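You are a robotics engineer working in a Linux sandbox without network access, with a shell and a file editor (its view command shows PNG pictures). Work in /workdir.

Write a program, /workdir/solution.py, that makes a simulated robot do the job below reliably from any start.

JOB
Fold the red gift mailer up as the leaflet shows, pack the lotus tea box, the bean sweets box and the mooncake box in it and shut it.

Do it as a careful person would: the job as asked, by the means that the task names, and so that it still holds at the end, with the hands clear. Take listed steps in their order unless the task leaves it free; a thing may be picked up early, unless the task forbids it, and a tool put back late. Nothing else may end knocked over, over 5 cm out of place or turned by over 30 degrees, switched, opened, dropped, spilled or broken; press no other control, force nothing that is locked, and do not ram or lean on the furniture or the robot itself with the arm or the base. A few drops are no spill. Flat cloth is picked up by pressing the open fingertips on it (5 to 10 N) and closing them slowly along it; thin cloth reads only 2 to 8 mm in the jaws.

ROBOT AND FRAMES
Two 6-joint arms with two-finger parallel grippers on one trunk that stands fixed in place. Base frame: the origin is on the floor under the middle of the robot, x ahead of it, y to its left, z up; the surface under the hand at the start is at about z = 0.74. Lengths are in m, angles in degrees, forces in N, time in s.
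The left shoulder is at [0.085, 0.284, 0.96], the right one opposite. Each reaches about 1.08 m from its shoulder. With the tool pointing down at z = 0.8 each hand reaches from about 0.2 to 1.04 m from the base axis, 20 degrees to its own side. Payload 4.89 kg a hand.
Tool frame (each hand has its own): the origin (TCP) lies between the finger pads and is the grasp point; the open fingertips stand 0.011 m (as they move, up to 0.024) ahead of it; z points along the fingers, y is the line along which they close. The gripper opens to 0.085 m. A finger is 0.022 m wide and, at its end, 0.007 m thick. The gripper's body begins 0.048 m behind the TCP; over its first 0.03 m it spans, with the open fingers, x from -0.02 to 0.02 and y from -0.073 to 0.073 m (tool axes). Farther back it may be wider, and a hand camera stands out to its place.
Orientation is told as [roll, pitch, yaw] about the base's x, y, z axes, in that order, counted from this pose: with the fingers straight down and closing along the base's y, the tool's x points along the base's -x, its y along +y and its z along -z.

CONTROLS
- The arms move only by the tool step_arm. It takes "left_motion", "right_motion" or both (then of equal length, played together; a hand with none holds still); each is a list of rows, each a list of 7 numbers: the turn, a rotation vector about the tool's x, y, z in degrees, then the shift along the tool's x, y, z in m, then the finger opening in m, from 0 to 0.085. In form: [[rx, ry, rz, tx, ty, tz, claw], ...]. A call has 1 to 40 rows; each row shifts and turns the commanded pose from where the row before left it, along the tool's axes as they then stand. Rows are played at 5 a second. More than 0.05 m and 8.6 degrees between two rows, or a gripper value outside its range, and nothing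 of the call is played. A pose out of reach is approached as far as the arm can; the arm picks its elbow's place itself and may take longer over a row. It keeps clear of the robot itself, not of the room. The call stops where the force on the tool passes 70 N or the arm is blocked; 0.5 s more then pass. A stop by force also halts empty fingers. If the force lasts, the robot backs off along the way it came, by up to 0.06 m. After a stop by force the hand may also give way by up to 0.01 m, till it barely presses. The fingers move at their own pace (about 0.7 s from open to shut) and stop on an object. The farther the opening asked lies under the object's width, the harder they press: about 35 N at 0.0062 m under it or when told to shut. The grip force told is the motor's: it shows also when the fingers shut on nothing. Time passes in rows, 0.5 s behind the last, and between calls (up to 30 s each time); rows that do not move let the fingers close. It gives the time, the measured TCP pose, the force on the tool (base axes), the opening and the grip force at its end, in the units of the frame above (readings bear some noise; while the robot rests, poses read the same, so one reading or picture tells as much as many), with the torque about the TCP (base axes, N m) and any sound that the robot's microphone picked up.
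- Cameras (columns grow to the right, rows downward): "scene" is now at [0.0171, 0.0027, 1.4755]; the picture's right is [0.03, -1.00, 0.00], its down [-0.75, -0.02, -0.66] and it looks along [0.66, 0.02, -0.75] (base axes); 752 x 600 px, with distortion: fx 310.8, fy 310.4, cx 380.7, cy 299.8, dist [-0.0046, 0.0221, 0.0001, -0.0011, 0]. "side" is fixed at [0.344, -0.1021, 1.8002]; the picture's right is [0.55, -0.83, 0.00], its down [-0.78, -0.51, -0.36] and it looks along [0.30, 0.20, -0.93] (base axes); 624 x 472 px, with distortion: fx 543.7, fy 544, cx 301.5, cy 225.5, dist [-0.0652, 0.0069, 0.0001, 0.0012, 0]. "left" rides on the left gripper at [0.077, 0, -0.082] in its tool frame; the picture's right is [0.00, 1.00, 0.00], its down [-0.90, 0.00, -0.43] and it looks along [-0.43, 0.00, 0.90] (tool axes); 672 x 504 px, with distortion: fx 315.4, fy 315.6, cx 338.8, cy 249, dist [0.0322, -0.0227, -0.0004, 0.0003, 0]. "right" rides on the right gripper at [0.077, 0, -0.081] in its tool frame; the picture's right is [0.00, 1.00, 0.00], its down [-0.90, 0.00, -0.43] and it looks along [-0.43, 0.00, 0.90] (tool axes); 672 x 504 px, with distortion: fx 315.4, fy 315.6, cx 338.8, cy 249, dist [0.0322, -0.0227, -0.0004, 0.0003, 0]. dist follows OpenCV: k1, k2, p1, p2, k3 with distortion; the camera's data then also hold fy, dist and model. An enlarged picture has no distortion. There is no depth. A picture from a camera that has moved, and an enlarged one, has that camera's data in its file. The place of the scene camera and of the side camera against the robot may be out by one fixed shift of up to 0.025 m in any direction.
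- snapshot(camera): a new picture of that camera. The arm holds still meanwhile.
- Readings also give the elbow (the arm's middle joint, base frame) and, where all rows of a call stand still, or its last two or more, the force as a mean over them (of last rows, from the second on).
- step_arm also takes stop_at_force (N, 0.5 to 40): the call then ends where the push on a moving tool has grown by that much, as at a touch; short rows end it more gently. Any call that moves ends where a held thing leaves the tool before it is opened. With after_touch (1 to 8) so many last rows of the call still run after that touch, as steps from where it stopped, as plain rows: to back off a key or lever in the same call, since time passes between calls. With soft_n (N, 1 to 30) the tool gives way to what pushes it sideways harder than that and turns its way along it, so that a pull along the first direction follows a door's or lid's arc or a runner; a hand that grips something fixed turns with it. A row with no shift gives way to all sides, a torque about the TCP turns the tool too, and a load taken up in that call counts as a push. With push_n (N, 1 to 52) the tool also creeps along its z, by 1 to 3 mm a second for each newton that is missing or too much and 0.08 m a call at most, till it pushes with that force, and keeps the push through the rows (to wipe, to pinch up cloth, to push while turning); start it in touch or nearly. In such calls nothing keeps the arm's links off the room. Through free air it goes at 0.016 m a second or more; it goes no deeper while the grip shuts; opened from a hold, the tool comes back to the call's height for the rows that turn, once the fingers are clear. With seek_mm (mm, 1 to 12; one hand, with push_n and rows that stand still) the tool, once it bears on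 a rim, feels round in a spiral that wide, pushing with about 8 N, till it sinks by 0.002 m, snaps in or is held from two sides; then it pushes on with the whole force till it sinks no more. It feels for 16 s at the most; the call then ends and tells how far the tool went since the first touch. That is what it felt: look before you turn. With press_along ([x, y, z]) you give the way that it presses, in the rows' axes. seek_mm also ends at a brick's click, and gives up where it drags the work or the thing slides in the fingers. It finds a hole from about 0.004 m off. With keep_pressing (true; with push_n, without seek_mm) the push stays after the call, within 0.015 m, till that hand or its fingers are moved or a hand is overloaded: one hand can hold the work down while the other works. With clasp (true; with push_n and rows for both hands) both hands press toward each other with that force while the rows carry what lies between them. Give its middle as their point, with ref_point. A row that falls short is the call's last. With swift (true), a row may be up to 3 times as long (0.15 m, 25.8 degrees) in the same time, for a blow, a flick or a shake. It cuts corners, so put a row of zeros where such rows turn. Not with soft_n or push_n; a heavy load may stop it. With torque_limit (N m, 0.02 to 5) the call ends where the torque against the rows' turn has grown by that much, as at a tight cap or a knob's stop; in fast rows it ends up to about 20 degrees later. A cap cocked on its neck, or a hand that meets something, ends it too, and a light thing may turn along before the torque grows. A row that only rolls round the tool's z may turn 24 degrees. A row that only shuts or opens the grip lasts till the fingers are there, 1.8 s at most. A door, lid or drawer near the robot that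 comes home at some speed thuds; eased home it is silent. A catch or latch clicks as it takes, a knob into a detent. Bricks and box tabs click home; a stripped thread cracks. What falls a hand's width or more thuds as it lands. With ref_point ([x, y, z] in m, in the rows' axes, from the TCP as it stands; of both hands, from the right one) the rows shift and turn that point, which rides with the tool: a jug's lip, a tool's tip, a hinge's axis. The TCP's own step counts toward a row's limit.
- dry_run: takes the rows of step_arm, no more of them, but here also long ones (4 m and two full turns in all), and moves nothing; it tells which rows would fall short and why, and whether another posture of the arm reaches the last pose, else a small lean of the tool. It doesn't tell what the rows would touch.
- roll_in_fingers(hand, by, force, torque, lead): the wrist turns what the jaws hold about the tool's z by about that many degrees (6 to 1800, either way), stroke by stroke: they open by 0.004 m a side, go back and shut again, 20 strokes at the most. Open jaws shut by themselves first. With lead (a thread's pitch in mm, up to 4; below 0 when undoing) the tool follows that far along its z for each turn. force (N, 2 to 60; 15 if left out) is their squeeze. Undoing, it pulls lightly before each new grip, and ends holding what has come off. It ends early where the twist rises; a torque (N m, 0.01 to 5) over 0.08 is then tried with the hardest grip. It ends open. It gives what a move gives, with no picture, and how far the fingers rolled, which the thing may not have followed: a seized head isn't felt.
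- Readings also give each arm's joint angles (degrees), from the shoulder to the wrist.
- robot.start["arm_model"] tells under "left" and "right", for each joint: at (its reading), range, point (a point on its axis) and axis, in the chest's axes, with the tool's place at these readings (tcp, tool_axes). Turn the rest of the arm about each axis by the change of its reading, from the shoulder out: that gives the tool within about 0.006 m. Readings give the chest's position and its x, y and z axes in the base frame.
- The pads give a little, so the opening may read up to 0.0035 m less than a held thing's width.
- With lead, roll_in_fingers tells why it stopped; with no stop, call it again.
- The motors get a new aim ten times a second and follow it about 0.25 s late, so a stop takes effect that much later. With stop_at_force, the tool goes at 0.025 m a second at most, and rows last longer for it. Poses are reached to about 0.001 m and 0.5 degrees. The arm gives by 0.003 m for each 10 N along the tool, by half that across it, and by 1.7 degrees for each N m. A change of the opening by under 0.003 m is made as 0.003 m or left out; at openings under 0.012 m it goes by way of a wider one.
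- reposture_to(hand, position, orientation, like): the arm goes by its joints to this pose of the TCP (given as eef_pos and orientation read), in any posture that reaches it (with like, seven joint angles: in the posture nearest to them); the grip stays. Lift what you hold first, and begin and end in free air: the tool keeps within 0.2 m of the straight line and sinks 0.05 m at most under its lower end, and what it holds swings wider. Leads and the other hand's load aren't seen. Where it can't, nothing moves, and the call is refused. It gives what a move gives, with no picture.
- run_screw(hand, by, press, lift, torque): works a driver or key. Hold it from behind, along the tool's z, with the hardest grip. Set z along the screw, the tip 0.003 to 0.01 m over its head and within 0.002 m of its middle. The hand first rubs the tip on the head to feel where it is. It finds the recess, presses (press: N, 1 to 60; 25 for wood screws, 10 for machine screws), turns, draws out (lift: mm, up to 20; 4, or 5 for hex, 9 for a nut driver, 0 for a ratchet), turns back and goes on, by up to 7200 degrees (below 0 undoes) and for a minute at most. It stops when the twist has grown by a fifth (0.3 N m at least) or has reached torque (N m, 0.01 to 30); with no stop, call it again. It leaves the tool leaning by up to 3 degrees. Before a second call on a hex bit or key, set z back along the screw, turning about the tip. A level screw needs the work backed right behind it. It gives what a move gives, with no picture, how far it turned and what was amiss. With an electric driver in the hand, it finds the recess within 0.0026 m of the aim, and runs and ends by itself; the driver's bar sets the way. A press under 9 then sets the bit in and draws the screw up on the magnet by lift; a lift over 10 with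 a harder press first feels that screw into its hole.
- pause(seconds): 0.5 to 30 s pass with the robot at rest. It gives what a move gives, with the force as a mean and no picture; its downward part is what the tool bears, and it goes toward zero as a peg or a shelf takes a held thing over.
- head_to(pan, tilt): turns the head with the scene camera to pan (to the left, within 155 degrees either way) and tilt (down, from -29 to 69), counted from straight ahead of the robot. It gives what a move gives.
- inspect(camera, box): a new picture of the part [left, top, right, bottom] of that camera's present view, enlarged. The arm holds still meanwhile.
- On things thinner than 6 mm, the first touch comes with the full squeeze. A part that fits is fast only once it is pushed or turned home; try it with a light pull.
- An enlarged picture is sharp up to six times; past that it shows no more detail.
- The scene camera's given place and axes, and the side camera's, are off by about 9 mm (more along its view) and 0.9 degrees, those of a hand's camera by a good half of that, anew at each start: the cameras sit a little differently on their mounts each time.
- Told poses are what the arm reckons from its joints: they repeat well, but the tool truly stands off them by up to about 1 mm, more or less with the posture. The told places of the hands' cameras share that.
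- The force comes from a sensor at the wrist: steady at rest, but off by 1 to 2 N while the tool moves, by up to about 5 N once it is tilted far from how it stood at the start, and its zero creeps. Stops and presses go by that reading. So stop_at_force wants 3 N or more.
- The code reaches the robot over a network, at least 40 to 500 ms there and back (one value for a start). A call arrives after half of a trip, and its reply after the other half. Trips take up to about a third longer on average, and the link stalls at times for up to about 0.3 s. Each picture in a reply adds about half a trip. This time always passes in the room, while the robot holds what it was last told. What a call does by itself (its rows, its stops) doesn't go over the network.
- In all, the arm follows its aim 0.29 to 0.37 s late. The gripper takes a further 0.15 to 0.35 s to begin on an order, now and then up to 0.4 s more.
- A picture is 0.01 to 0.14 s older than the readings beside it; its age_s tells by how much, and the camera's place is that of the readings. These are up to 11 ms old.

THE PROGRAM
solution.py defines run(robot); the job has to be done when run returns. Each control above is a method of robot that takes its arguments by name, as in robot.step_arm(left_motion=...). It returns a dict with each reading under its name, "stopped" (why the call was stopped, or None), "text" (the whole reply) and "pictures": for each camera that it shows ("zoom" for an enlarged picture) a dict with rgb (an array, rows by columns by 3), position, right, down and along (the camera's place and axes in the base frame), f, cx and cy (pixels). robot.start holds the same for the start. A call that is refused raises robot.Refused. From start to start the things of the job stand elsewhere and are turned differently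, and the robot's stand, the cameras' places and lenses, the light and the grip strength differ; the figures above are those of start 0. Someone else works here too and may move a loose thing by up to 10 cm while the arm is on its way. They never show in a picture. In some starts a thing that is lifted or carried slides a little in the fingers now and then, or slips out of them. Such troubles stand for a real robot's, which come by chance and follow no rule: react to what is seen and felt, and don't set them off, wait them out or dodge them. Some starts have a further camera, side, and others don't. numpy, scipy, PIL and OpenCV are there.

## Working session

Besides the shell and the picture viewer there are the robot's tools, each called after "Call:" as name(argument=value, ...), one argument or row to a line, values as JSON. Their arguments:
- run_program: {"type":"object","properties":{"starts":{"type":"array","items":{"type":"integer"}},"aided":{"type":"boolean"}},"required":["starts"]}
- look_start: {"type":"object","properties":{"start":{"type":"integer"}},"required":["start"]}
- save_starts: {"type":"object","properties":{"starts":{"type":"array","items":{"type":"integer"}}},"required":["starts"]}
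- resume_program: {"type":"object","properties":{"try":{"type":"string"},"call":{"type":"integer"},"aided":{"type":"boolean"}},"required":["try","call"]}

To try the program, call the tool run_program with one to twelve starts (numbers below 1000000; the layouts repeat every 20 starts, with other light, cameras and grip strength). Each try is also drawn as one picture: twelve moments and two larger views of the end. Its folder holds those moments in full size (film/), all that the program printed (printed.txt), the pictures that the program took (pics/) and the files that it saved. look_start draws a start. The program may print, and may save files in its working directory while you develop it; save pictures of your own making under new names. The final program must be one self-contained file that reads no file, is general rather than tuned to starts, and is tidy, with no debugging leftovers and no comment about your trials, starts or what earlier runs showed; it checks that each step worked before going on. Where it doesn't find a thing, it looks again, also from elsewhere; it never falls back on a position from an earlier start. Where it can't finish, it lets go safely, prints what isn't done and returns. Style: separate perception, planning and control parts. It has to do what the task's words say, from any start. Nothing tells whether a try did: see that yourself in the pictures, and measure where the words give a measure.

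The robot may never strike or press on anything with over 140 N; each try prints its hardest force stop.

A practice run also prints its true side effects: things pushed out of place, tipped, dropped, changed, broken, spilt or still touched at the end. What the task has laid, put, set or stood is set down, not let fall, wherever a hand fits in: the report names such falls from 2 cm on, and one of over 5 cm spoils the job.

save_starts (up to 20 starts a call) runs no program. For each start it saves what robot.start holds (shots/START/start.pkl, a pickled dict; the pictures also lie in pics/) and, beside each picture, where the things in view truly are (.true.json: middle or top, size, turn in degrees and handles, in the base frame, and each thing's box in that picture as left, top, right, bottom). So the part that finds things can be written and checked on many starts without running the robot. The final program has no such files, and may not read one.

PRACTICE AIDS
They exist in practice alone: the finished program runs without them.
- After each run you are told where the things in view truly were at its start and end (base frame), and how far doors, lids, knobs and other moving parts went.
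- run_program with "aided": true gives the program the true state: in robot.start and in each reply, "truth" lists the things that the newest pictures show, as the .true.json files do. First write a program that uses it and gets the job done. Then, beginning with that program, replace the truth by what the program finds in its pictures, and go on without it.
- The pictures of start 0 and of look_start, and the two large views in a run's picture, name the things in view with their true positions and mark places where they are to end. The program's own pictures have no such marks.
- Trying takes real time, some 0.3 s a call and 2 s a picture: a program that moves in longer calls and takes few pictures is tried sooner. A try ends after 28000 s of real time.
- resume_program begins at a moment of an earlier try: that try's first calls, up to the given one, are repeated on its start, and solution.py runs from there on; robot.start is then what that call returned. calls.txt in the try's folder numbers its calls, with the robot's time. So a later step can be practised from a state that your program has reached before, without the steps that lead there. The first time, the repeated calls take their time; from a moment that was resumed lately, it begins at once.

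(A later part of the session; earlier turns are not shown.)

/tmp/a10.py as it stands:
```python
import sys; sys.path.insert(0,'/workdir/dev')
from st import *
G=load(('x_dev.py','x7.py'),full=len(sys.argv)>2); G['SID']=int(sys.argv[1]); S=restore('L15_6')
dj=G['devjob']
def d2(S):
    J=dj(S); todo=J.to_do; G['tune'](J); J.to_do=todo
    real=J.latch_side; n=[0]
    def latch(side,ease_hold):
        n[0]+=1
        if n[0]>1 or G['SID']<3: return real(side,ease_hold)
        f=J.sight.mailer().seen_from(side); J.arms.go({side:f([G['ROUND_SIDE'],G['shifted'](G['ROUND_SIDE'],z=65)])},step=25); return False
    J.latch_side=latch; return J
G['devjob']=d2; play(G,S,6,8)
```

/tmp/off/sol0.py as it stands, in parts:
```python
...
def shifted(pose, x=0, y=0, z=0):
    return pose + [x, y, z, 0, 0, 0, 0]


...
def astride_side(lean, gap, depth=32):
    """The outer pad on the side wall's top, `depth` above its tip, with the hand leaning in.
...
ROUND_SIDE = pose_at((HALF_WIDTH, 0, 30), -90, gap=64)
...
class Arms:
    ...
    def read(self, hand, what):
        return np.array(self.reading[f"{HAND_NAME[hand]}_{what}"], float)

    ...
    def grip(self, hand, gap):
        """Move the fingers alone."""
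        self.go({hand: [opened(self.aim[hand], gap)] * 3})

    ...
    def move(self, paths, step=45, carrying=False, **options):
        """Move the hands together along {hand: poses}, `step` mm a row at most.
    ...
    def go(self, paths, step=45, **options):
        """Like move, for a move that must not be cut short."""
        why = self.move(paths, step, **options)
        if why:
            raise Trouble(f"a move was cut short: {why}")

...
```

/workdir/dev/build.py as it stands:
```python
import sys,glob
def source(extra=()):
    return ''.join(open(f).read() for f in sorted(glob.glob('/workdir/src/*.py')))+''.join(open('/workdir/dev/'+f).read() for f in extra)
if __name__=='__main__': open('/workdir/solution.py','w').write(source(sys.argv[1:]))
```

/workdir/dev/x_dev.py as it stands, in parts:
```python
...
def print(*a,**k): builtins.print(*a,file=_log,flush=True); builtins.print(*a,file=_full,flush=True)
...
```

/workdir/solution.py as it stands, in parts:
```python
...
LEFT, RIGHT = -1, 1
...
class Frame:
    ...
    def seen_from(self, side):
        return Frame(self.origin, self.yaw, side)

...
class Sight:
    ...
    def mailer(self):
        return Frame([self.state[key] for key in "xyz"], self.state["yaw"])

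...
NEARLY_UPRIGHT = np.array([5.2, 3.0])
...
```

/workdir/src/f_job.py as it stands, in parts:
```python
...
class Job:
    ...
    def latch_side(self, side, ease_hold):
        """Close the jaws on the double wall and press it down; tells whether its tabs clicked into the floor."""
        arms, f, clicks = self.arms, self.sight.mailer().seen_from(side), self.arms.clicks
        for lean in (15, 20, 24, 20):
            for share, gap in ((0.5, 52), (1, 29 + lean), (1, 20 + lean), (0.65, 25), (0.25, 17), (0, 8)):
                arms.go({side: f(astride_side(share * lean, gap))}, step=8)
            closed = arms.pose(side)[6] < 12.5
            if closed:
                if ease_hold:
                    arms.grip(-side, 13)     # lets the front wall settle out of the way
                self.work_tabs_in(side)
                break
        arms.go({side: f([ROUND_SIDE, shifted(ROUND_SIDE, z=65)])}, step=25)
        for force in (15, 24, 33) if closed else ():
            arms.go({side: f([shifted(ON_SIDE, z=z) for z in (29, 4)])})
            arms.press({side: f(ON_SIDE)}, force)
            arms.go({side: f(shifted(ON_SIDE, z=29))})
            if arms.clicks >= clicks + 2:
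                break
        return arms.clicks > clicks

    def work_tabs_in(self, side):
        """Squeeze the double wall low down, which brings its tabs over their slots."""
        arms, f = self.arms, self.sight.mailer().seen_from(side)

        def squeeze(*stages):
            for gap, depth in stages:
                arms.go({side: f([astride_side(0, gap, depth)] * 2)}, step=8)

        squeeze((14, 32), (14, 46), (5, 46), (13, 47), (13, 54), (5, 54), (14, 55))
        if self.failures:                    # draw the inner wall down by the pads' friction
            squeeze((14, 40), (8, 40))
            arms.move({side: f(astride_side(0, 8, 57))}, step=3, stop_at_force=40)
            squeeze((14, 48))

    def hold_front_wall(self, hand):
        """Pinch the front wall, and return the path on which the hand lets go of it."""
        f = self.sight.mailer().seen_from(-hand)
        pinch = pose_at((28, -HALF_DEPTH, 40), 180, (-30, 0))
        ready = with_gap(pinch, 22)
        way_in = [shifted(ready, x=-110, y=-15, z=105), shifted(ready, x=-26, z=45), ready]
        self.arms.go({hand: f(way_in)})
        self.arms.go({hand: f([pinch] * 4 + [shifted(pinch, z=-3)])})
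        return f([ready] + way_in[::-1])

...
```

```bash
cd /workdir; python3 - <<'E'
p='src/f_job.py'; s=open(p).read()
a=s.index("        squeeze((14, 32), (14, 46)"); b=s.index('    def hold_front_wall(self, hand):')
s=s[:a]+'''        if self.failures:                    # first draw the inner wall down by the pads' friction
            arms.move({side: f(astride_side(0, 8, 50))}, step=3, stop_at_force=40)
        else:
            squeeze((14, 32))
        squeeze((14, 46), (5, 46), (13, 47), (13, 54), (5, 54), (14, 55))

'''+s[b:]
s=s.replace('''        arms.go({side: f([ROUND_SIDE, shifted(ROUND_SIDE, z=65)])}, step=25)
        for force''','''        arms.grip(side, 30)
        arms.go({side: f([ROUND_SIDE, shifted(ROUND_SIDE, z=65)])}, step=25)
        for force''')
open(p,'w').write(s)
E
for m in 1 3; do echo "== $m"; python3 /tmp/a10.py $m 2>&1 | sed 's/ NEAR.*//; s/ TOUCH.*//' | cut -c1-130 | tail -6; done;  python3 /tmp/a10.py 1 full 2>&1 | sed 's/ NEAR.*//; s/ TOUCH.*//; s/L -9[^|]*| //' | cut -c1-130 | awk '/^-- roll/{c++} c==2' | sed -n '17,30p'
```

```text
== 1
#50 t74 right wall ove: False F52 @590,0,-91 row51 rwt33 riw68  
#92 t132 right wall ove: False F47 @589,-2,-91 riw70 
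#133 t189 right wall ove: False F44 @588,-1,-91  
#174 t245 right wall ove: False F45 @586,-2,-91  
== 3
#24 t43 right wall ove: False F14 @590,1,-91 row49 rwt43 riw20 
#65 t100 right wall ove: True F44 @590,3,-92 fw85 bw85 rfe90 rbe90 row90 rwt90 riw90 
#108 t161 left wall over: True F42 @580,4,-97 lfe90 lbe90 low90 lwt90 liw90  sound: click
#66 t97 R 89,1,31.6 F-2,-0,-1 w25 @589,2,-91 riw110
#67 t98 R 88,1,32.7 F-2,-0,-0 w17 @589,0,-91 rwt57 riw113 lfe81 lbe78
#68 t99 R 90,1,33.4 F-2,-0,-1 w9 @589,-0,-91 tilt1 row90 rwt59 riw121
#69 t101 R 90,1,17.4 F2,0,5 w9 @589,0,-91 rwt63 riw117 lbe76
#70 t102 R 87,1,19.5 F-0,-0,-0 w14 @589,-0,-91 tilt1 rwt59 riw115
#71 t104 R 90,1,19.1 F-0,-0,-2 w9 @589,0,-91 tilt1 riw121 lbe78
#72 t105 R 88,1,19.4 F-0,-0,-1 w13 @589,0,-91 tilt1 riw116
#73 t106 R 88,1,12.0 F-0,0,0 w13 @589,0,-91 lfe79
#74 t107 R 90,1,11.7 F-2,0,2 w9 @589,1,-91 riw120 lfe81
#75 t108 R 88,1,10.9 F-2,0,-0 w14 @589,1,-91 riw115
#76 t109 R 88,1,11.5 F-1,-0,0 w30 @589,1,-91 rwt57 riw110
#77 t112 R 92,2,94.8 F-0,-0,-0 w64 @589,-1,-91 rfe83 rbe83 row51 rwt33 riw70 lfe77 lbe74
#78 t114 R 89,1,70.1 F-0,0,1 @589,-1,-91 row49 rwt38 riw79
#79 t115 R 87,1,67.0 F-3,0,25 @589,-1,-91 bw85 lid0 rfe86 rbe89 row52 rwt34 riw86
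```

```bash
cd /workdir; python3 - <<'E'
p='src/f_job.py'; s=open(p).read()
s=s.replace('''            arms.move({side: f(astride_side(0, 8, 50))}, step=3, stop_at_force=40)
''','''            squeeze((4, 32))
            arms.move({side: f(astride_side(0, 4, 52))}, step=3, stop_at_force=40)
''')
open(p,'w').write(s)
E
python3 /tmp/a10.py 1 full 2>&1 | sed 's/ NEAR.*//; s/ TOUCH.*//; s/L -9[^|]*| //' | cut -c1-130 | grep -A2 "R [0-9]*,[-0-9]*,3[34].* w9\|ove:" | grep -v "^--" | head -40
```

```text
#50 t74 right wall ove: False F52 @590,0,-91 row51 rwt33 riw68  
#51 t78 L -92,1,71.4 F-0,-0,-0 w56 @590,0,-91 
#68 t99 R 90,1,33.4 F-2,-0,-1 w9 @589,-0,-91 tilt1 row90 rwt59 riw121
#69 t100 R 90,1,33.4 F1,-0,-2 w8 @589,-0,-91 tilt1 lfe85 lbe83
#70 t102 R 90,1,22.3 F-2,0,31 w9 @589,1,-91 bw85 lid0 rwt91 riw90 lbe79 sound: click
#93 t133 right wall ove: True F44 @591,2,-92 fw85 bw85 rfe90 rbe90 row90 rwt90 riw90 
#94 t136 R 90,6,15.6 F-0,0,-0 w30 @591,2,-92 
```

```bash
cd /workdir; cat > dev/x7.py <<'E'
def tune(J):
    global NEARLY_UPRIGHT
    mode={56:1,57:1,59:1,60:1,61:2,62:2,63:2,64:3,65:3}.get(SID,0); print('  calib mode',mode)
    real=J.stand_walls_upright; n=[0]; keep=NEARLY_UPRIGHT.copy()
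    def stand(hand,leans):
        global NEARLY_UPRIGHT
        n[0]+=1
        if n[0]==1 and mode in(1,2): NEARLY_UPRIGHT=np.array([(11.+SID%2*2,11.+SID%2*2),(-2.5,3.)][mode-1])
        r=real(hand,leans); NEARLY_UPRIGHT=keep; return r
    J.stand_walls_upright=stand
    latch=J.latch_side; m=[0]
    def spoilt(side,ease_hold):
        if mode!=3 or side!=LEFT or m[0]: return latch(side,ease_hold)
        m[0]=1; f=J.sight.mailer().seen_from(side)
        J.arms.go({side:f([ROUND_SIDE,shifted(ROUND_SIDE,z=65)])},step=25); return False
    J.latch_side=spoilt
E
python3 dev/build.py x_dev.py x7.py; python3 -c "import ast;ast.parse(open('solution.py').read())"; cp -r src /tmp/src_bak6
```

```text
(no output)
```

Call:
run_program(
  starts=[41,53,54,56,57,59,60,61,62,63,64,65],
  aided=true,
)

```text
start 41: the program ran to its end; ended at 840 s after 364 calls; force stops 0; side effects: none; picture: runs/027_start41/film.png
truly, at the start (base frame, m): red gift mailer middle [0.471, -0.034, 0.741], turned -67.0 degrees; lotus tea box middle [0.718, -0.232, 0.75], turned -153.0 degrees; red gift mailer inside top [0.474, -0.032, 0.743], turned -67.0 degrees; bean sweets box middle [0.497, 0.312, 0.749], turned 143.0 degrees; mooncake box middle [0.651, 0.267, 0.751], turned 137.0 degrees; red gift mailer left lid wing middle [0.591, 0.131, 0.741], turned to 0.0 degrees (shut 90.0, open 0.0); red gift mailer right inner wall middle [0.545, -0.213, 0.741], turned to 0.0 degrees (shut 90.0, open 0.0); red gift mailer right wall top middle [0.532, -0.181, 0.741], turned to 0.0 degrees (shut 90.0, open 0.0); red gift mailer right back ear middle [0.595, -0.106, 0.741], turned to 0.0 degrees (shut 90.0, open 0.0); red gift mailer right outer wall middle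 [0.519, -0.149, 0.741], turned to -0.0 degrees (shut 90.0, open 0.0); red gift mailer tuck flap middle [0.708, 0.066, 0.741], turned to -0.0 degrees (shut 90.0, open 0.0); red gift mailer right lid wing middle [0.673, -0.063, 0.741], turned to 0.0 degrees (shut 90.0, open 0.0); mailer leaflet middle [0.955, 0.095, 0.873], turned -73.0 degrees; red gift mailer lid middle [0.632, 0.034, 0.741], turned to -0.0 degrees (shut 90.0, open 0.0); red gift mailer left back ear middle [0.506, 0.106, 0.741], turned to 0.0 degrees (shut 90.0, open 0.0); red gift mailer right front ear middle [0.435, -0.173, 0.741], turned to -0.0 degrees (shut 90.0, open 0.0)
truly, at the end (base frame, m): red gift mailer middle [0.587, 0.001, 0.741], turned -91.0 degrees; lotus tea box middle [0.59, -0.048, 0.753], turned -92.0 degrees; red gift mailer inside top [0.591, 0.0, 0.743], turned -91.0 degrees; bean sweets box middle [0.59, 0.051, 0.752], turned 90.0 degrees; mooncake box middle [0.589, 0.003, 0.754], turned 177.0 degrees; red gift mailer right wall top middle [0.585, -0.09, 0.805], turned to 83.0 degrees (shut 90.0, open 0.0); red gift mailer left wall top middle [0.588, 0.091, 0.805], turned to 82.2 degrees (shut 90.0, open 0.0); red gift mailer left front ear middle [0.557, 0.091, 0.772], turned to 89.5 degrees (shut 90.0, open 0.0); red gift mailer right front ear middle [0.553, -0.089, 0.772], turned to 89.5 degrees (shut 90.0, open 0.0); red gift mailer right outer wall middle [0.585, -0.093, 0.773], turned to 89.6 degrees (shut 90.0, open 0.0); red gift mailer left outer wall middle [0.588, 0.094, 0.773], turned to 89.6 degrees (shut 90.0, open 0.0); red gift mailer right lid wing middle [0.586, -0.082, 0.779], turned to 89.5 degrees (shut 90.0, open 0.0); red gift mailer left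 lid wing middle [0.589, 0.082, 0.779], turned to 90.0 degrees (shut 90.0, open 0.0); red gift mailer right inner wall middle [0.585, -0.086, 0.774], turned to 96.3 degrees (shut 90.0, open 0.0); red gift mailer left inner wall middle [0.588, 0.087, 0.774], turned to 97.0 degrees (shut 90.0, open 0.0); red gift mailer right back ear middle [0.616, -0.09, 0.771], turned to 89.5 degrees (shut 90.0, open 0.0)
truly, parts that move: red gift mailer left lid wing turns from 90 (shut) to 0 (open) degrees: 0 at the start, 0 to 154.2 on the way, 90 at the end; red gift mailer right inner wall turns from 90 (shut) to 0 (open) degrees: 0 at the start, 0 to 109.4 on the way, 96.3 at the end; red gift mailer right wall top turns from 90 (shut) to 0 (open) degrees: 0 at the start, 0 to 99.2 on the way, 83 at the end; red gift mailer right back ear turns from 90 (shut) to 0 (open) degrees: 0 at the start, -1.2 to 143.5 on the way, 89.5 at the end; red gift mailer right outer wall turns from 90 (shut) to 0 (open) degrees: -0 at the start, -0 to 90.4 on the way, 89.6 at the end; red gift mailer tuck flap turns from 90 (shut) to 0 (open) degrees: -0 at the start, -0 to 114.9 on the way, 88.1 at the end; red gift mailer right lid wing turns from 90 (shut) to 0 (open) degrees: 0 at the start, 0 to 153.7 on the way, 89.5 at the end; red gift mailer lid turns from 90 (shut) to 0 (open) degrees: -0 at the start, -3.3 to 91.4 on the way, 91.4 at the end

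start 53: the program ran to its end; ended at 706 s after 360 calls; force stops 0; side effects: none; picture: runs/027_start53/film.png
truly, at the start (base frame, m): red gift mailer middle [0.569, -0.084, 0.741], turned -55.0 degrees; lotus tea box middle [0.563, -0.375, 0.75], turned 67.0 degrees; red gift mailer inside top [0.573, -0.082, 0.743], turned -55.0 degrees; bean sweets box middle [0.635, 0.251, 0.749], turned -69.0 degrees; mooncake box middle [0.49, 0.248, 0.751], turned 4.0 degrees; red gift mailer right front ear middle [0.565, -0.228, 0.741], turned to -0.0 degrees (shut 90.0, open 0.0); red gift mailer right outer wall middle [0.641, -0.187, 0.741], turned to -0.0 degrees (shut 90.0, open 0.0); red gift mailer right wall top middle [0.661, -0.215, 0.741], turned to 0.0 degrees (shut 90.0, open 0.0); red gift mailer right inner wall middle [0.681, -0.243, 0.741], turned to 0.0 degrees (shut 90.0, open 0.0); red gift mailer front wall middle [0.498, -0.135, 0.741], turned to 0.0 degrees (shut 90.0, open 0.0); red gift mailer right back ear middle [0.706, -0.129, 0.741], turned to 0.0 degrees (shut 90.0, open 0.0); red gift mailer back wall middle [0.641, -0.034, 0.741], turned to -0.0 degrees (shut 90.0, open 0.0); red gift mailer left lid wing middle [0.652, 0.102, 0.741], turned to 0.0 degrees (shut 90.0, open 0.0); red gift mailer right lid wing middle [0.773, -0.07, 0.741], turned to 0.0 degrees (shut 90.0, open 0.0); red gift mailer left front ear middle [0.432, -0.04, 0.741], turned to -0.0 degrees (shut 90.0, open 0.0); red gift mailer left inner wall middle [0.458, 0.074, 0.741], turned to 0.0 degrees (shut 90.0, open 0.0)
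truly, at the end (base frame, m): red gift mailer middle [0.588, -0.002, 0.741], turned -92.0 degrees; lotus tea box middle [0.589, -0.05, 0.753], turned 86.0 degrees; red gift mailer inside top [0.592, -0.002, 0.743], turned -92.0 degrees; bean sweets box middle [0.593, 0.05, 0.752], turned -91.0 degrees; mooncake box middle [0.59, 0.003, 0.754], turned -2.0 degrees; red gift mailer right wall top middle [0.585, -0.092, 0.805], turned to 82.0 degrees (shut 90.0, open 0.0); red gift mailer left wall top middle [0.591, 0.088, 0.805], turned to 82.0 degrees (shut 90.0, open 0.0); red gift mailer right front ear middle [0.554, -0.091, 0.772], turned to 89.5 degrees (shut 90.0, open 0.0); red gift mailer left front ear middle [0.56, 0.089, 0.772], turned to 89.5 degrees (shut 90.0, open 0.0); red gift mailer right outer wall middle [0.585, -0.095, 0.773], turned to 89.6 degrees (shut 90.0, open 0.0); red gift mailer right lid wing middle [0.587, -0.084, 0.779], turned to 89.9 degrees (shut 90.0, open 0.0); red gift mailer right inner wall middle [0.586, -0.088, 0.774], turned to 97.3 degrees (shut 90.0, open 0.0); red gift mailer left outer wall middle [0.592, 0.091, 0.773], turned to 89.6 degrees (shut 90.0, open 0.0); red gift mailer left lid wing middle [0.592, 0.08, 0.779], turned to 89.1 degrees (shut 90.0, open 0.0); red gift mailer left inner wall middle [0.591, 0.084, 0.774], turned to 97.3 degrees (shut 90.0, open 0.0); red gift mailer right back ear middle [0.616, -0.093, 0.771], turned to 89.5 degrees (shut 90.0, open 0.0)
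truly, parts that move: red gift mailer right front ear turns from 90 (shut) to 0 (open) degrees: -0 at the start, -4.1 to 149 on the way, 89.5 at the end; red gift mailer right outer wall turns from 90 (shut) to 0 (open) degrees: -0 at the start, -0 to 90.4 on the way, 89.6 at the end; red gift mailer right wall top turns from 90 (shut) to 0 (open) degrees: 0 at the start, 0 to 98.7 on the way, 82 at the end; red gift mailer right inner wall turns from 90 (shut) to 0 (open) degrees: 0 at the start, 0 to 107.4 on the way, 97.3 at the end; red gift mailer front wall turns from 90 (shut) to 0 (open) degrees: 0 at the start, -4.1 to 136.8 on the way, 89.4 at the end; red gift mailer right back ear turns from 90 (shut) to 0 (open) degrees: 0 at the start, -1.2 to 144.8 on the way, 89.5 at the end; red gift mailer back wall turns from 90 (shut) to 0 (open) degrees: -0 at the start, -0 to 91.2 on the way, 91 at the end; red gift mailer left lid wing turns from 90 (shut) to 0 (open) degrees: 0 at the start, 0 to 153.2 on the way, 89.1 at the end

start 54: the program ran to its end; ended at 897 s after 399 calls; force stops 0; side effects: none; picture: runs/027_start54/film.png
truly, at the start (base frame, m): red gift mailer middle [0.574, -0.089, 0.741], turned -63.0 degrees; lotus tea box middle [0.577, -0.427, 0.75], turned -126.0 degrees; red gift mailer inside top [0.577, -0.087, 0.743], turned -63.0 degrees; bean sweets box middle [0.584, 0.165, 0.749], turned -10.0 degrees; mooncake box middle [0.582, 0.36, 0.751], turned -95.0 degrees; red gift mailer left lid wing middle [0.681, 0.085, 0.741], turned to 0.0 degrees (shut 90.0, open 0.0); red gift mailer right inner wall middle [0.663, -0.261, 0.741], turned to 0.0 degrees (shut 90.0, open 0.0); red gift mailer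 right wall top middle [0.648, -0.231, 0.741], turned to 0.0 degrees (shut 90.0, open 0.0); red gift mailer right outer wall middle [0.631, -0.2, 0.741], turned to -0.0 degrees (shut 90.0, open 0.0); red gift mailer left back ear middle [0.598, 0.053, 0.741], turned to 0.0 degrees (shut 90.0, open 0.0); red gift mailer right back ear middle [0.704, -0.151, 0.742], turned to 0.0 degrees (shut 90.0, open 0.0); red gift mailer right front ear middle [0.55, -0.231, 0.741], turned to -0.0 degrees (shut 90.0, open 0.0); red gift mailer tuck flap middle [0.802, 0.029, 0.741], turned to -0.0 degrees (shut 90.0, open 0.0); red gift mailer lid middle [0.729, -0.009, 0.741], turned to -0.0 degrees (shut 90.0, open 0.0); red gift mailer right lid wing middle [0.778, -0.102, 0.741], turned to 0.0 degrees (shut 90.0, open 0.0); red gift mailer left inner wall middle [0.485, 0.083, 0.741], turned to 0.0 degrees (shut 90.0, open 0.0)
truly, at the end (base frame, m): red gift mailer middle [0.597, -0.002, 0.741], turned -89.0 degrees; lotus tea box middle [0.601, -0.051, 0.753], turned -90.0 degrees; red gift mailer inside top [0.601, -0.002, 0.743], turned -89.0 degrees; bean sweets box middle [0.598, 0.051, 0.752], turned 93.0 degrees; mooncake box middle [0.601, 0.001, 0.754], turned -88.0 degrees; red gift mailer left wall top middle [0.595, 0.088, 0.805], turned to 82.6 degrees (shut 90.0, open 0.0); red gift mailer right wall top middle [0.599, -0.092, 0.805], turned to 84.2 degrees (shut 90.0, open 0.0); red gift mailer right front ear middle [0.567, -0.093, 0.772], turned to 89.5 degrees (shut 90.0, open 0.0); red gift mailer left front ear middle [0.563, 0.088, 0.772], turned to 89.5 degrees (shut 90.0, open 0.0); red gift mailer left outer wall middle [0.595, 0.092, 0.773], turned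 to 89.6 degrees (shut 90.0, open 0.0); red gift mailer right outer wall middle [0.599, -0.095, 0.773], turned to 89.6 degrees (shut 90.0, open 0.0); red gift mailer left lid wing middle [0.596, 0.08, 0.779], turned to 89.7 degrees (shut 90.0, open 0.0); red gift mailer right lid wing middle [0.6, -0.084, 0.779], turned to 90.1 degrees (shut 90.0, open 0.0); red gift mailer left inner wall middle [0.595, 0.085, 0.774], turned to 96.7 degrees (shut 90.0, open 0.0); red gift mailer right inner wall middle [0.599, -0.088, 0.774], turned to 95.1 degrees (shut 90.0, open 0.0); red gift mailer left back ear middle [0.626, 0.089, 0.771], turned to 89.5 degrees (shut 90.0, open 0.0)
truly, parts that move: red gift mailer left lid wing turns from 90 (shut) to 0 (open) degrees: 0 at the start, 0 to 153.5 on the way, 89.7 at the end; red gift mailer right inner wall turns from 90 (shut) to 0 (open) degrees: 0 at the start, 0 to 107.6 on the way, 95.1 at the end; red gift mailer right wall top turns from 90 (shut) to 0 (open) degrees: 0 at the start, 0 to 99.5 on the way, 84.2 at the end; red gift mailer right outer wall turns from 90 (shut) to 0 (open) degrees: -0 at the start, -0 to 90.4 on the way, 89.6 at the end; red gift mailer left back ear turns from 90 (shut) to 0 (open) degrees: 0 at the start, -3 to 142.1 on the way, 89.5 at the end; red gift mailer right back ear turns from 90 (shut) to 0 (open) degrees: 0 at the start, -1.2 to 145.7 on the way, 89.5 at the end; red gift mailer right front ear turns from 90 (shut) to 0 (open) degrees: -0 at the start, -6.4 to 145.4 on the way, 89.5 at the end; red gift mailer tuck flap turns from 90 (shut) to 0 (open) degrees: -0 at the start, -0 to 113.5 on the way, 88.1 at the end

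start 56: the program ran to its end; ended at 785 s after 362 calls; force stops 0; side effects: none; picture: runs/027_start56/film.png
truly, at the start (base frame, m): red gift mailer middle [0.59, 0.0, 0.741], turned -51.0 degrees; lotus tea box middle [0.588, -0.321, 0.75], turned 54.0 degrees; red gift mailer inside top [0.593, 0.002, 0.743], turned -51.0 degrees; bean sweets box middle [0.598, 0.266, 0.749], turned -168.0 degrees; mooncake box middle [0.47, 0.311, 0.751], turned -141.0 degrees; red gift mailer left lid wing middle [0.66, 0.191, 0.741], turned to 0.0 degrees (shut 90.0, open 0.0); red gift mailer tuck flap middle [0.79, 0.161, 0.741], turned to -0.0 degrees (shut 90.0, open 0.0); red gift mailer right front ear middle [0.595, -0.144, 0.741], turned to -0.0 degrees (shut 90.0, open 0.0); red gift mailer left back ear middle [0.585, 0.143, 0.741], turned to 0.0 degrees (shut 90.0, open 0.0); red gift mailer lid middle [0.726, 0.109, 0.741], turned to -0.0 degrees (shut 90.0, open 0.0); red gift mailer front wall middle [0.522, -0.055, 0.741], turned to 0.0 degrees (shut 90.0, open 0.0); red gift mailer right outer wall middle [0.668, -0.098, 0.741], turned to -0.0 degrees (shut 90.0, open 0.0); red gift mailer right wall top middle [0.69, -0.125, 0.741], turned to 0.0 degrees (shut 90.0, open 0.0); red gift mailer right inner wall middle [0.712, -0.151, 0.741], turned to 0.0 degrees (shut 90.0, open 0.0); red gift mailer left inner wall middle [0.468, 0.151, 0.741], turned to 0.0 degrees (shut 90.0, open 0.0); red gift mailer back wall middle [0.658, 0.055, 0.741], turned to -0.0 degrees (shut 90.0, open 0.0)
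truly, at the end (base frame, m): red gift mailer middle [0.589, 0.001, 0.741], turned -89.0 degrees; lotus tea box middle [0.591, -0.047, 0.753], turned 89.0 degrees; red gift mailer inside top [0.593, 0.001, 0.743], turned -89.0 degrees; bean sweets box middle [0.592, 0.053, 0.752], turned -88.0 degrees; mooncake box middle [0.594, 0.004, 0.754], turned -90.0 degrees; red gift mailer right wall top middle [0.59, -0.089, 0.805], turned to 80.4 degrees (shut 90.0, open 0.0); red gift mailer left wall top middle [0.588, 0.091, 0.805], turned to 81.7 degrees (shut 90.0, open 0.0); red gift mailer right front ear middle [0.558, -0.089, 0.772], turned to 89.5 degrees (shut 90.0, open 0.0); red gift mailer left front ear middle [0.556, 0.091, 0.772], turned to 89.5 degrees (shut 90.0, open 0.0); red gift mailer right outer wall middle [0.59, -0.093, 0.773], turned to 89.6 degrees (shut 90.0, open 0.0); red gift mailer left outer wall middle [0.588, 0.094, 0.773], turned to 89.6 degrees (shut 90.0, open 0.0); red gift mailer right lid wing middle [0.591, -0.081, 0.779], turned to 90.1 degrees (shut 90.0, open 0.0); red gift mailer right inner wall middle [0.59, -0.085, 0.775], turned to 98.8 degrees (shut 90.0, open 0.0); red gift mailer left lid wing middle [0.589, 0.083, 0.779], turned to 90.4 degrees (shut 90.0, open 0.0); red gift mailer left inner wall middle [0.588, 0.087, 0.774], turned to 97.5 degrees (shut 90.0, open 0.0); red gift mailer right back ear middle [0.621, -0.089, 0.771], turned to 89.5 degrees (shut 90.0, open 0.0)
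truly, parts that move: red gift mailer left lid wing turns from 90 (shut) to 0 (open) degrees: 0 at the start, 0 to 154.9 on the way, 90.4 at the end; red gift mailer tuck flap turns from 90 (shut) to 0 (open) degrees: -0 at the start, -0 to 113.1 on the way, 88.1 at the end; red gift mailer right front ear turns from 90 (shut) to 0 (open) degrees: -0 at the start, -5.3 to 148.1 on the way, 89.5 at the end; red gift mailer left back ear turns from 90 (shut) to 0 (open) degrees: 0 at the start, -3.1 to 144 on the way, 89.5 at the end; red gift mailer lid turns from 90 (shut) to 0 (open) degrees: -0 at the start, -2.3 to 91.5 on the way, 91.5 at the end; red gift mailer front wall turns from 90 (shut) to 0 (open) degrees: 0 at the start, -4.1 to 137.5 on the way, 89.4 at the end; red gift mailer right outer wall turns from 90 (shut) to 0 (open) degrees: -0 at the start, -0 to 90.4 on the way, 89.6 at the end; red gift mailer right wall top turns from 90 (shut) to 0 (open) degrees: 0 at the start, 0 to 88.2 on the way, 80.4 at the end

start 57: the program ran to its end; ended at 706 s after 296 calls; force stops 0; side effects: none; picture: runs/027_start57/film.png
truly, at the start (base frame, m): red gift mailer middle [0.665, 0.188, 0.741], turned -124.0 degrees; lotus tea box middle [0.826, -0.344, 0.75], turned -17.0 degrees; red gift mailer inside top [0.668, 0.186, 0.743], turned -124.0 degrees; bean sweets box middle [0.883, 0.422, 0.749], turned 4.0 degrees; mooncake box middle [0.906, 0.323, 0.751], turned 142.0 degrees; red gift mailer right inner wall middle [0.556, 0.028, 0.741], turned to 0.0 degrees (shut 90.0, open 0.0); red gift mailer right back ear middle [0.672, 0.045, 0.741], turned to 0.0 degrees (shut 90.0, open 0.0); red gift mailer right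 wall top middle [0.575, 0.056, 0.741], turned to 0.0 degrees (shut 90.0, open 0.0); red gift mailer right lid wing middle [0.751, 0.003, 0.741], turned to 0.0 degrees (shut 90.0, open 0.0); red gift mailer right outer wall middle [0.595, 0.085, 0.741], turned to -0.0 degrees (shut 90.0, open 0.0); red gift mailer left front ear middle [0.657, 0.332, 0.741], turned to -0.0 degrees (shut 90.0, open 0.0); red gift mailer front wall middle [0.592, 0.238, 0.741], turned to 0.0 degrees (shut 90.0, open 0.0); red gift mailer left wall top middle [0.754, 0.321, 0.741], turned to 0.0 degrees (shut 90.0, open 0.0); red gift mailer left outer wall middle [0.735, 0.292, 0.741], turned to -0.0 degrees (shut 90.0, open 0.0); red gift mailer left inner wall middle [0.773, 0.349, 0.741], turned to 0.0 degrees (shut 90.0, open 0.0); red gift mailer right front ear middle [0.529, 0.142, 0.741], turned to -0.0 degrees (shut 90.0, open 0.0)
truly, at the end (base frame, m): red gift mailer middle [0.615, 0.001, 0.741], turned -89.0 degrees; lotus tea box middle [0.755, -0.399, 0.75], turned -90.0 degrees; red gift mailer inside top [0.619, 0.001, 0.743], turned -89.0 degrees; bean sweets box middle [0.883, 0.422, 0.749], turned 4.0 degrees; mooncake box middle [0.906, 0.323, 0.751], turned 142.0 degrees; red gift mailer right inner wall middle [0.616, -0.106, 0.806], turned to 71.5 degrees (shut 90.0, open 0.0); red gift mailer right wall top middle [0.616, -0.135, 0.792], turned to 39.6 degrees (shut 90.0, open 0.0); red gift mailer right front ear middle [0.578, -0.09, 0.776], turned to 88.3 degrees (shut 90.0, open 0.0); red gift mailer left front ear middle [0.576, 0.092, 0.776], turned to 85.9 degrees (shut 90.0, open 0.0); red gift mailer left lid wing middle [0.699, 0.107, 0.856],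 turned to 0.0 degrees (shut 90.0, open 0.0); red gift mailer right lid wing middle [0.701, -0.103, 0.856], turned to 0.0 degrees (shut 90.0, open 0.0); red gift mailer right outer wall middle [0.616, -0.114, 0.765], turned to 48.1 degrees (shut 90.0, open 0.0); red gift mailer left inner wall middle [0.613, 0.195, 0.742], turned to 0.1 degrees (shut 90.0, open 0.0); red gift mailer left wall top middle [0.613, 0.161, 0.742], turned to 0.1 degrees (shut 90.0, open 0.0); red gift mailer right back ear middle [0.655, -0.092, 0.777], turned to 83.1 degrees (shut 90.0, open 0.0); red gift mailer left back ear middle [0.653, 0.095, 0.777], turned to 82.4 degrees (shut 90.0, open 0.0)
truly, parts that move: red gift mailer right inner wall turns from 90 (shut) to 0 (open) degrees: 0 at the start, 0 to 119.7 on the way, 71.5 at the end; red gift mailer right back ear turns from 90 (shut) to 0 (open) degrees: 0 at the start, -1.2 to 144.3 on the way, 83.1 at the end; red gift mailer right wall top turns from 90 (shut) to 0 (open) degrees: 0 at the start, 0 to 71.7 on the way, 39.6 at the end; red gift mailer right lid wing turns from 90 (shut) to 0 (open) degrees: 0 at the start, 0 to 0 on the way, 0 at the end; red gift mailer right outer wall turns from 90 (shut) to 0 (open) degrees: -0 at the start, -0 to 91 on the way, 48.1 at the end; red gift mailer left front ear turns from 90 (shut) to 0 (open) degrees: -0 at the start, -3.2 to 148.9 on the way, 85.9 at the end; red gift mailer front wall turns from 90 (shut) to 0 (open) degrees: 0 at the start, -3.8 to 136.2 on the way, 90.7 at the end; red gift mailer left wall top turns from 90 (shut) to 0 (open) degrees: 0 at the start, 0 to 0.1 on the way, 0.1 at the end

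start 59: the program ran to its end; ended at 641 s after 329 calls; force stops 0; side effects: none; picture: runs/027_start59/film.png
truly, at the start (base frame, m): red gift mailer middle [0.808, 0.047, 0.741], turned 73.0 degrees; lotus tea box middle [0.656, -0.356, 0.75], turned -36.0 degrees; red gift mailer inside top [0.804, 0.048, 0.743], turned 73.0 degrees; bean sweets box middle [0.692, 0.514, 0.749], turned -92.0 degrees; mooncake box middle [0.757, 0.387, 0.751], turned -66.0 degrees; red gift mailer left inner wall middle [0.75, -0.138, 0.741], turned to 0.0 degrees (shut 90.0, open 0.0); red gift mailer left wall top middle [0.76, -0.105, 0.741], turned to 0.0 degrees (shut 90.0, open 0.0); red gift mailer left back ear middle [0.691, -0.037, 0.741], turned to 0.0 degrees (shut 90.0, open 0.0); red gift mailer left outer wall middle [0.77, -0.072, 0.741], turned to -0.0 degrees (shut 90.0, open 0.0); red gift mailer left lid wing middle [0.609, -0.001, 0.741], turned to 0.0 degrees (shut 90.0, open 0.0); red gift mailer right lid wing middle [0.672, 0.2, 0.741], turned to 0.0 degrees (shut 90.0, open 0.0); red gift mailer left front ear middle [0.856, -0.088, 0.741], turned to -0.0 degrees (shut 90.0, open 0.0); red gift mailer right back ear middle [0.759, 0.183, 0.741], turned to 0.0 degrees (shut 90.0, open 0.0); red gift mailer back wall middle [0.724, 0.074, 0.741], turned to -0.0 degrees (shut 90.0, open 0.0); red gift mailer tuck flap middle [0.562, 0.124, 0.741], turned to -0.0 degrees (shut 90.0, open 0.0); red gift mailer lid middle [0.641, 0.099, 0.741], turned to -0.0 degrees (shut 90.0, open 0.0)
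truly, at the end (base frame, m): red gift mailer middle [0.586, -0.002, 0.741], turned -89.0 degrees; lotus tea box middle [0.583, -0.401, 0.75], turned -90.0 degrees; red gift mailer inside top [0.59, -0.002, 0.743], turned -89.0 degrees; bean sweets box middle [0.692, 0.514, 0.749], turned -92.0 degrees; mooncake box middle [0.757, 0.387, 0.751], turned -66.0 degrees; red gift mailer right inner wall middle [0.588, -0.111, 0.808], turned to 73.6 degrees (shut 90.0, open 0.0); red gift mailer right wall top middle [0.588, -0.138, 0.791], turned to 32.9 degrees (shut 90.0, open 0.0); red gift mailer left front ear middle [0.546, 0.091, 0.776], turned to 81.8 degrees (shut 90.0, open 0.0); red gift mailer right front ear middle [0.55, -0.095, 0.776], turned to 84.8 degrees (shut 90.0, open 0.0); red gift mailer left lid wing middle [0.67, 0.105, 0.856], turned to -1.1 degrees (shut 90.0, open 0.0); red gift mailer right lid wing middle [0.674, -0.106, 0.856], turned to 0.1 degrees (shut 90.0, open 0.0); red gift mailer right outer wall middle [0.588, -0.117, 0.765], turned to 47.5 degrees (shut 90.0, open 0.0); red gift mailer left inner wall middle [0.582, 0.192, 0.742], turned to 0.0 degrees (shut 90.0, open 0.0); red gift mailer left wall top middle [0.583, 0.158, 0.742], turned to 0.2 degrees (shut 90.0, open 0.0); red gift mailer left back ear middle [0.624, 0.094, 0.777], turned to 78.8 degrees (shut 90.0, open 0.0); red gift mailer left outer wall middle [0.584, 0.123, 0.742], turned to 0.5 degrees (shut 90.0, open 0.0)
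truly, parts that move: red gift mailer left inner wall turns from 90 (shut) to 0 (open) degrees: 0 at the start, 0 to 0 on the way, 0 at the end; red gift mailer left wall top turns from 90 (shut) to 0 (open) degrees: 0 at the start, 0 to 0.3 on the way, 0.2 at the end; red gift mailer left back ear turns from 90 (shut) to 0 (open) degrees: 0 at the start, -2.9 to 141.9 on the way, 78.8 at the end; red gift mailer left outer wall turns from 90 (shut) to 0 (open) degrees: -0 at the start, -0 to 5.3 on the way, 0.5 at the end; red gift mailer left lid wing turns from 90 (shut) to 0 (open) degrees: 0 at the start, -1.2 to 0.1 on the way, -1.1 at the end; red gift mailer right lid wing turns from 90 (shut) to 0 (open) degrees: 0 at the start, 0 to 0.1 on the way, 0.1 at the end; red gift mailer left front ear turns from 90 (shut) to 0 (open) degrees: -0 at the start, -4.4 to 149.1 on the way, 81.8 at the end; red gift mailer right back ear turns from 90 (shut) to 0 (open) degrees: 0 at the start, -1.2 to 140.8 on the way, 80.4 at the end

start 60: the program ran to its end; ended at 723 s after 373 calls; force stops 0; side effects: none; picture: runs/027_start60/film.png
truly, at the start (base frame, m): red gift mailer middle [0.658, -0.042, 0.741], turned -13.0 degrees; lotus tea box middle [0.617, -0.332, 0.75], turned 144.0 degrees; red gift mailer inside top [0.659, -0.038, 0.743], turned -13.0 degrees; bean sweets box middle [0.698, 0.324, 0.749], turned 160.0 degrees; mooncake box middle [0.701, 0.418, 0.751], turned -164.0 degrees; red gift mailer right front ear middle [0.75, -0.153, 0.741], turned to -0.0 degrees (shut 90.0, open 0.0); red gift mailer tuck flap middle [0.718, 0.208, 0.741], turned to -0.0 degrees (shut 90.0, open 0.0); red gift mailer front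 wall middle [0.638, -0.127, 0.741], turned to 0.0 degrees (shut 90.0, open 0.0); red gift mailer left lid wing middle [0.596, 0.152, 0.741], turned to 0.0 degrees (shut 90.0, open 0.0); red gift mailer lid middle [0.699, 0.128, 0.741], turned to -0.0 degrees (shut 90.0, open 0.0); red gift mailer right outer wall middle [0.78, -0.071, 0.741], turned to -0.0 degrees (shut 90.0, open 0.0); red gift mailer right wall top middle [0.814, -0.079, 0.741], turned to 0.0 degrees (shut 90.0, open 0.0); red gift mailer right inner wall middle [0.847, -0.087, 0.741], turned to 0.0 degrees (shut 90.0, open 0.0); red gift mailer right lid wing middle [0.801, 0.104, 0.741], turned to 0.0 degrees (shut 90.0, open 0.0); red gift mailer left back ear middle [0.566, 0.069, 0.741], turned to 0.0 degrees (shut 90.0, open 0.0); red gift mailer back wall middle [0.679, 0.044, 0.741], turned to -0.0 degrees (shut 90.0, open 0.0)
truly, at the end (base frame, m): red gift mailer middle [0.58, -0.001, 0.741], turned -90.0 degrees; lotus tea box middle [0.581, -0.049, 0.753], turned 89.0 degrees; red gift mailer inside top [0.584, -0.001, 0.743], turned -90.0 degrees; bean sweets box middle [0.582, 0.05, 0.752], turned 91.0 degrees; mooncake box middle [0.582, 0.001, 0.754], turned -180.0 degrees; red gift mailer left wall top middle [0.579, 0.089, 0.805], turned to 81.3 degrees (shut 90.0, open 0.0); red gift mailer right wall top middle [0.58, -0.091, 0.805], turned to 81.6 degrees (shut 90.0, open 0.0); red gift mailer right front ear middle [0.548, -0.091, 0.772], turned to 89.5 degrees (shut 90.0, open 0.0); red gift mailer left front ear middle [0.547, 0.089, 0.772], turned to 89.5 degrees (shut 90.0, open 0.0); red gift mailer right outer wall middle [0.58, -0.095, 0.773], turned to 89.6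 degrees (shut 90.0, open 0.0); red gift mailer left outer wall middle [0.579, 0.092, 0.773], turned to 89.6 degrees (shut 90.0, open 0.0); red gift mailer right lid wing middle [0.581, -0.083, 0.779], turned to 89.2 degrees (shut 90.0, open 0.0); red gift mailer left lid wing middle [0.58, 0.081, 0.779], turned to 90.8 degrees (shut 90.0, open 0.0); red gift mailer right inner wall middle [0.58, -0.087, 0.775], turned to 97.7 degrees (shut 90.0, open 0.0); red gift mailer left inner wall middle [0.579, 0.085, 0.775], turned to 97.9 degrees (shut 90.0, open 0.0); red gift mailer left back ear middle [0.61, 0.089, 0.771], turned to 89.5 degrees (shut 90.0, open 0.0)
truly, parts that move: red gift mailer right front ear turns from 90 (shut) to 0 (open) degrees: -0 at the start, -4.3 to 147.4 on the way, 89.5 at the end; red gift mailer tuck flap turns from 90 (shut) to 0 (open) degrees: -0 at the start, -0 to 116.4 on the way, 88.2 at the end; red gift mailer front wall turns from 90 (shut) to 0 (open) degrees: 0 at the start, -4.1 to 136.9 on the way, 89.4 at the end; red gift mailer left lid wing turns from 90 (shut) to 0 (open) degrees: 0 at the start, 0 to 156.4 on the way, 90.8 at the end; red gift mailer lid turns from 90 (shut) to 0 (open) degrees: -0 at the start, -1.6 to 91.4 on the way, 91.4 at the end; red gift mailer right outer wall turns from 90 (shut) to 0 (open) degrees: -0 at the start, -0 to 90.4 on the way, 89.6 at the end; red gift mailer right wall top turns from 90 (shut) to 0 (open) degrees: 0 at the start, 0 to 91.7 on the way, 81.6 at the end; red gift mailer right inner wall turns from 90 (shut) to 0 (open) degrees: 0 at the start, 0 to 109.8 on the way, 97.7 at the end

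start 61: the program ran to its end; ended at 711 s after 371 calls; force stops 0; side effects: none; picture: runs/027_start61/film.png
truly, at the start (base frame, m): red gift mailer middle [0.471, -0.034, 0.741], turned -67.0 degrees; lotus tea box middle [0.718, -0.232, 0.75], turned -153.0 degrees; red gift mailer inside top [0.474, -0.032, 0.743], turned -67.0 degrees; bean sweets box middle [0.497, 0.312, 0.749], turned 143.0 degrees; mooncake box middle [0.651, 0.267, 0.751], turned 137.0 degrees; red gift mailer right inner wall middle [0.545, -0.213, 0.741], turned to 0.0 degrees (shut 90.0, open 0.0); red gift mailer right wall top middle [0.532, -0.181, 0.741], turned to 0.0 degrees (shut 90.0, open 0.0); red gift mailer right outer wall middle [0.519, -0.149, 0.741], turned to -0.0 degrees (shut 90.0, open 0.0); red gift mailer right front ear middle [0.435, -0.173, 0.741], turned to -0.0 degrees (shut 90.0, open 0.0); red gift mailer left lid wing middle [0.591, 0.131, 0.741], turned to 0.0 degrees (shut 90.0, open 0.0); red gift mailer left inner wall middle [0.396, 0.146, 0.741], turned to 0.0 degrees (shut 90.0, open 0.0); red gift mailer left back ear middle [0.506, 0.106, 0.741], turned to 0.0 degrees (shut 90.0, open 0.0); red gift mailer right back ear middle [0.595, -0.106, 0.741], turned to 0.0 degrees (shut 90.0, open 0.0); red gift mailer left wall top middle [0.409, 0.114, 0.741], turned to 0.0 degrees (shut 90.0, open 0.0); red gift mailer left outer wall middle [0.422, 0.082, 0.741], turned to -0.0 degrees (shut 90.0, open 0.0); red gift mailer front wall middle [0.39, -0.067, 0.741], turned to 0.0 degrees (shut 90.0, open 0.0)
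truly, at the end (base frame, m): red gift mailer middle [0.588, -0.007, 0.741], turned -93.0 degrees; lotus tea box middle [0.587, -0.056, 0.753], turned -95.0 degrees; red gift mailer inside top [0.592, -0.007, 0.743], turned -93.0 degrees; bean sweets box middle [0.593, 0.043, 0.752], turned 87.0 degrees; mooncake box middle [0.591, -0.005, 0.754], turned 176.0 degrees; red gift mailer right wall top middle [0.583, -0.097, 0.805], turned to 84.7 degrees (shut 90.0, open 0.0); red gift mailer left wall top middle [0.593, 0.083, 0.805], turned to 82.1 degrees (shut 90.0, open 0.0); red gift mailer left front ear middle [0.561, 0.085, 0.772], turned to 89.5 degrees (shut 90.0, open 0.0); red gift mailer right front ear middle [0.551, -0.095, 0.772], turned to 89.5 degrees (shut 90.0, open 0.0); red gift mailer right outer wall middle [0.583, -0.1, 0.773], turned to 89.6 degrees (shut 90.0, open 0.0); red gift mailer right lid wing middle [0.584, -0.089, 0.779], turned to 89.1 degrees (shut 90.0, open 0.0); red gift mailer left outer wall middle [0.593, 0.086, 0.773], turned to 89.6 degrees (shut 90.0, open 0.0); red gift mailer right inner wall middle [0.583, -0.093, 0.774], turned to 94.6 degrees (shut 90.0, open 0.0); red gift mailer left lid wing middle [0.594, 0.075, 0.779], turned to 89.5 degrees (shut 90.0, open 0.0); red gift mailer left inner wall middle [0.593, 0.079, 0.774], turned to 97.2 degrees (shut 90.0, open 0.0); red gift mailer right back ear middle [0.614, -0.099, 0.771], turned to 89.5 degrees (shut 90.0, open 0.0)
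truly, parts that move: red gift mailer right inner wall turns from 90 (shut) to 0 (open) degrees: 0 at the start, 0 to 99.6 on the way, 94.6 at the end; red gift mailer right wall top turns from 90 (shut) to 0 (open) degrees: 0 at the start, 0 to 99.3 on the way, 84.7 at the end; red gift mailer right outer wall turns from 90 (shut) to 0 (open) degrees: -0 at the start, -0 to 90.4 on the way, 89.6 at the end; red gift mailer right front ear turns from 90 (shut) to 0 (open) degrees: -0 at the start, -4.4 to 147.4 on the way, 89.5 at the end; red gift mailer left lid wing turns from 90 (shut) to 0 (open) degrees: 0 at the start, 0 to 154.4 on the way, 89.5 at the end; red gift mailer left inner wall turns from 90 (shut) to 0 (open) degrees: 0 at the start, 0 to 108.2 on the way, 97.2 at the end; red gift mailer left back ear turns from 90 (shut) to 0 (open) degrees: 0 at the start, -3.2 to 140 on the way, 89.5 at the end; red gift mailer right back ear turns from 90 (shut) to 0 (open) degrees: 0 at the start, -1.2 to 141.6 on the way, 89.5 at the end

start 62: the program ran to its end; ended at 883 s after 452 calls; force stops 0; side effects: none; picture: runs/027_start62/film.png
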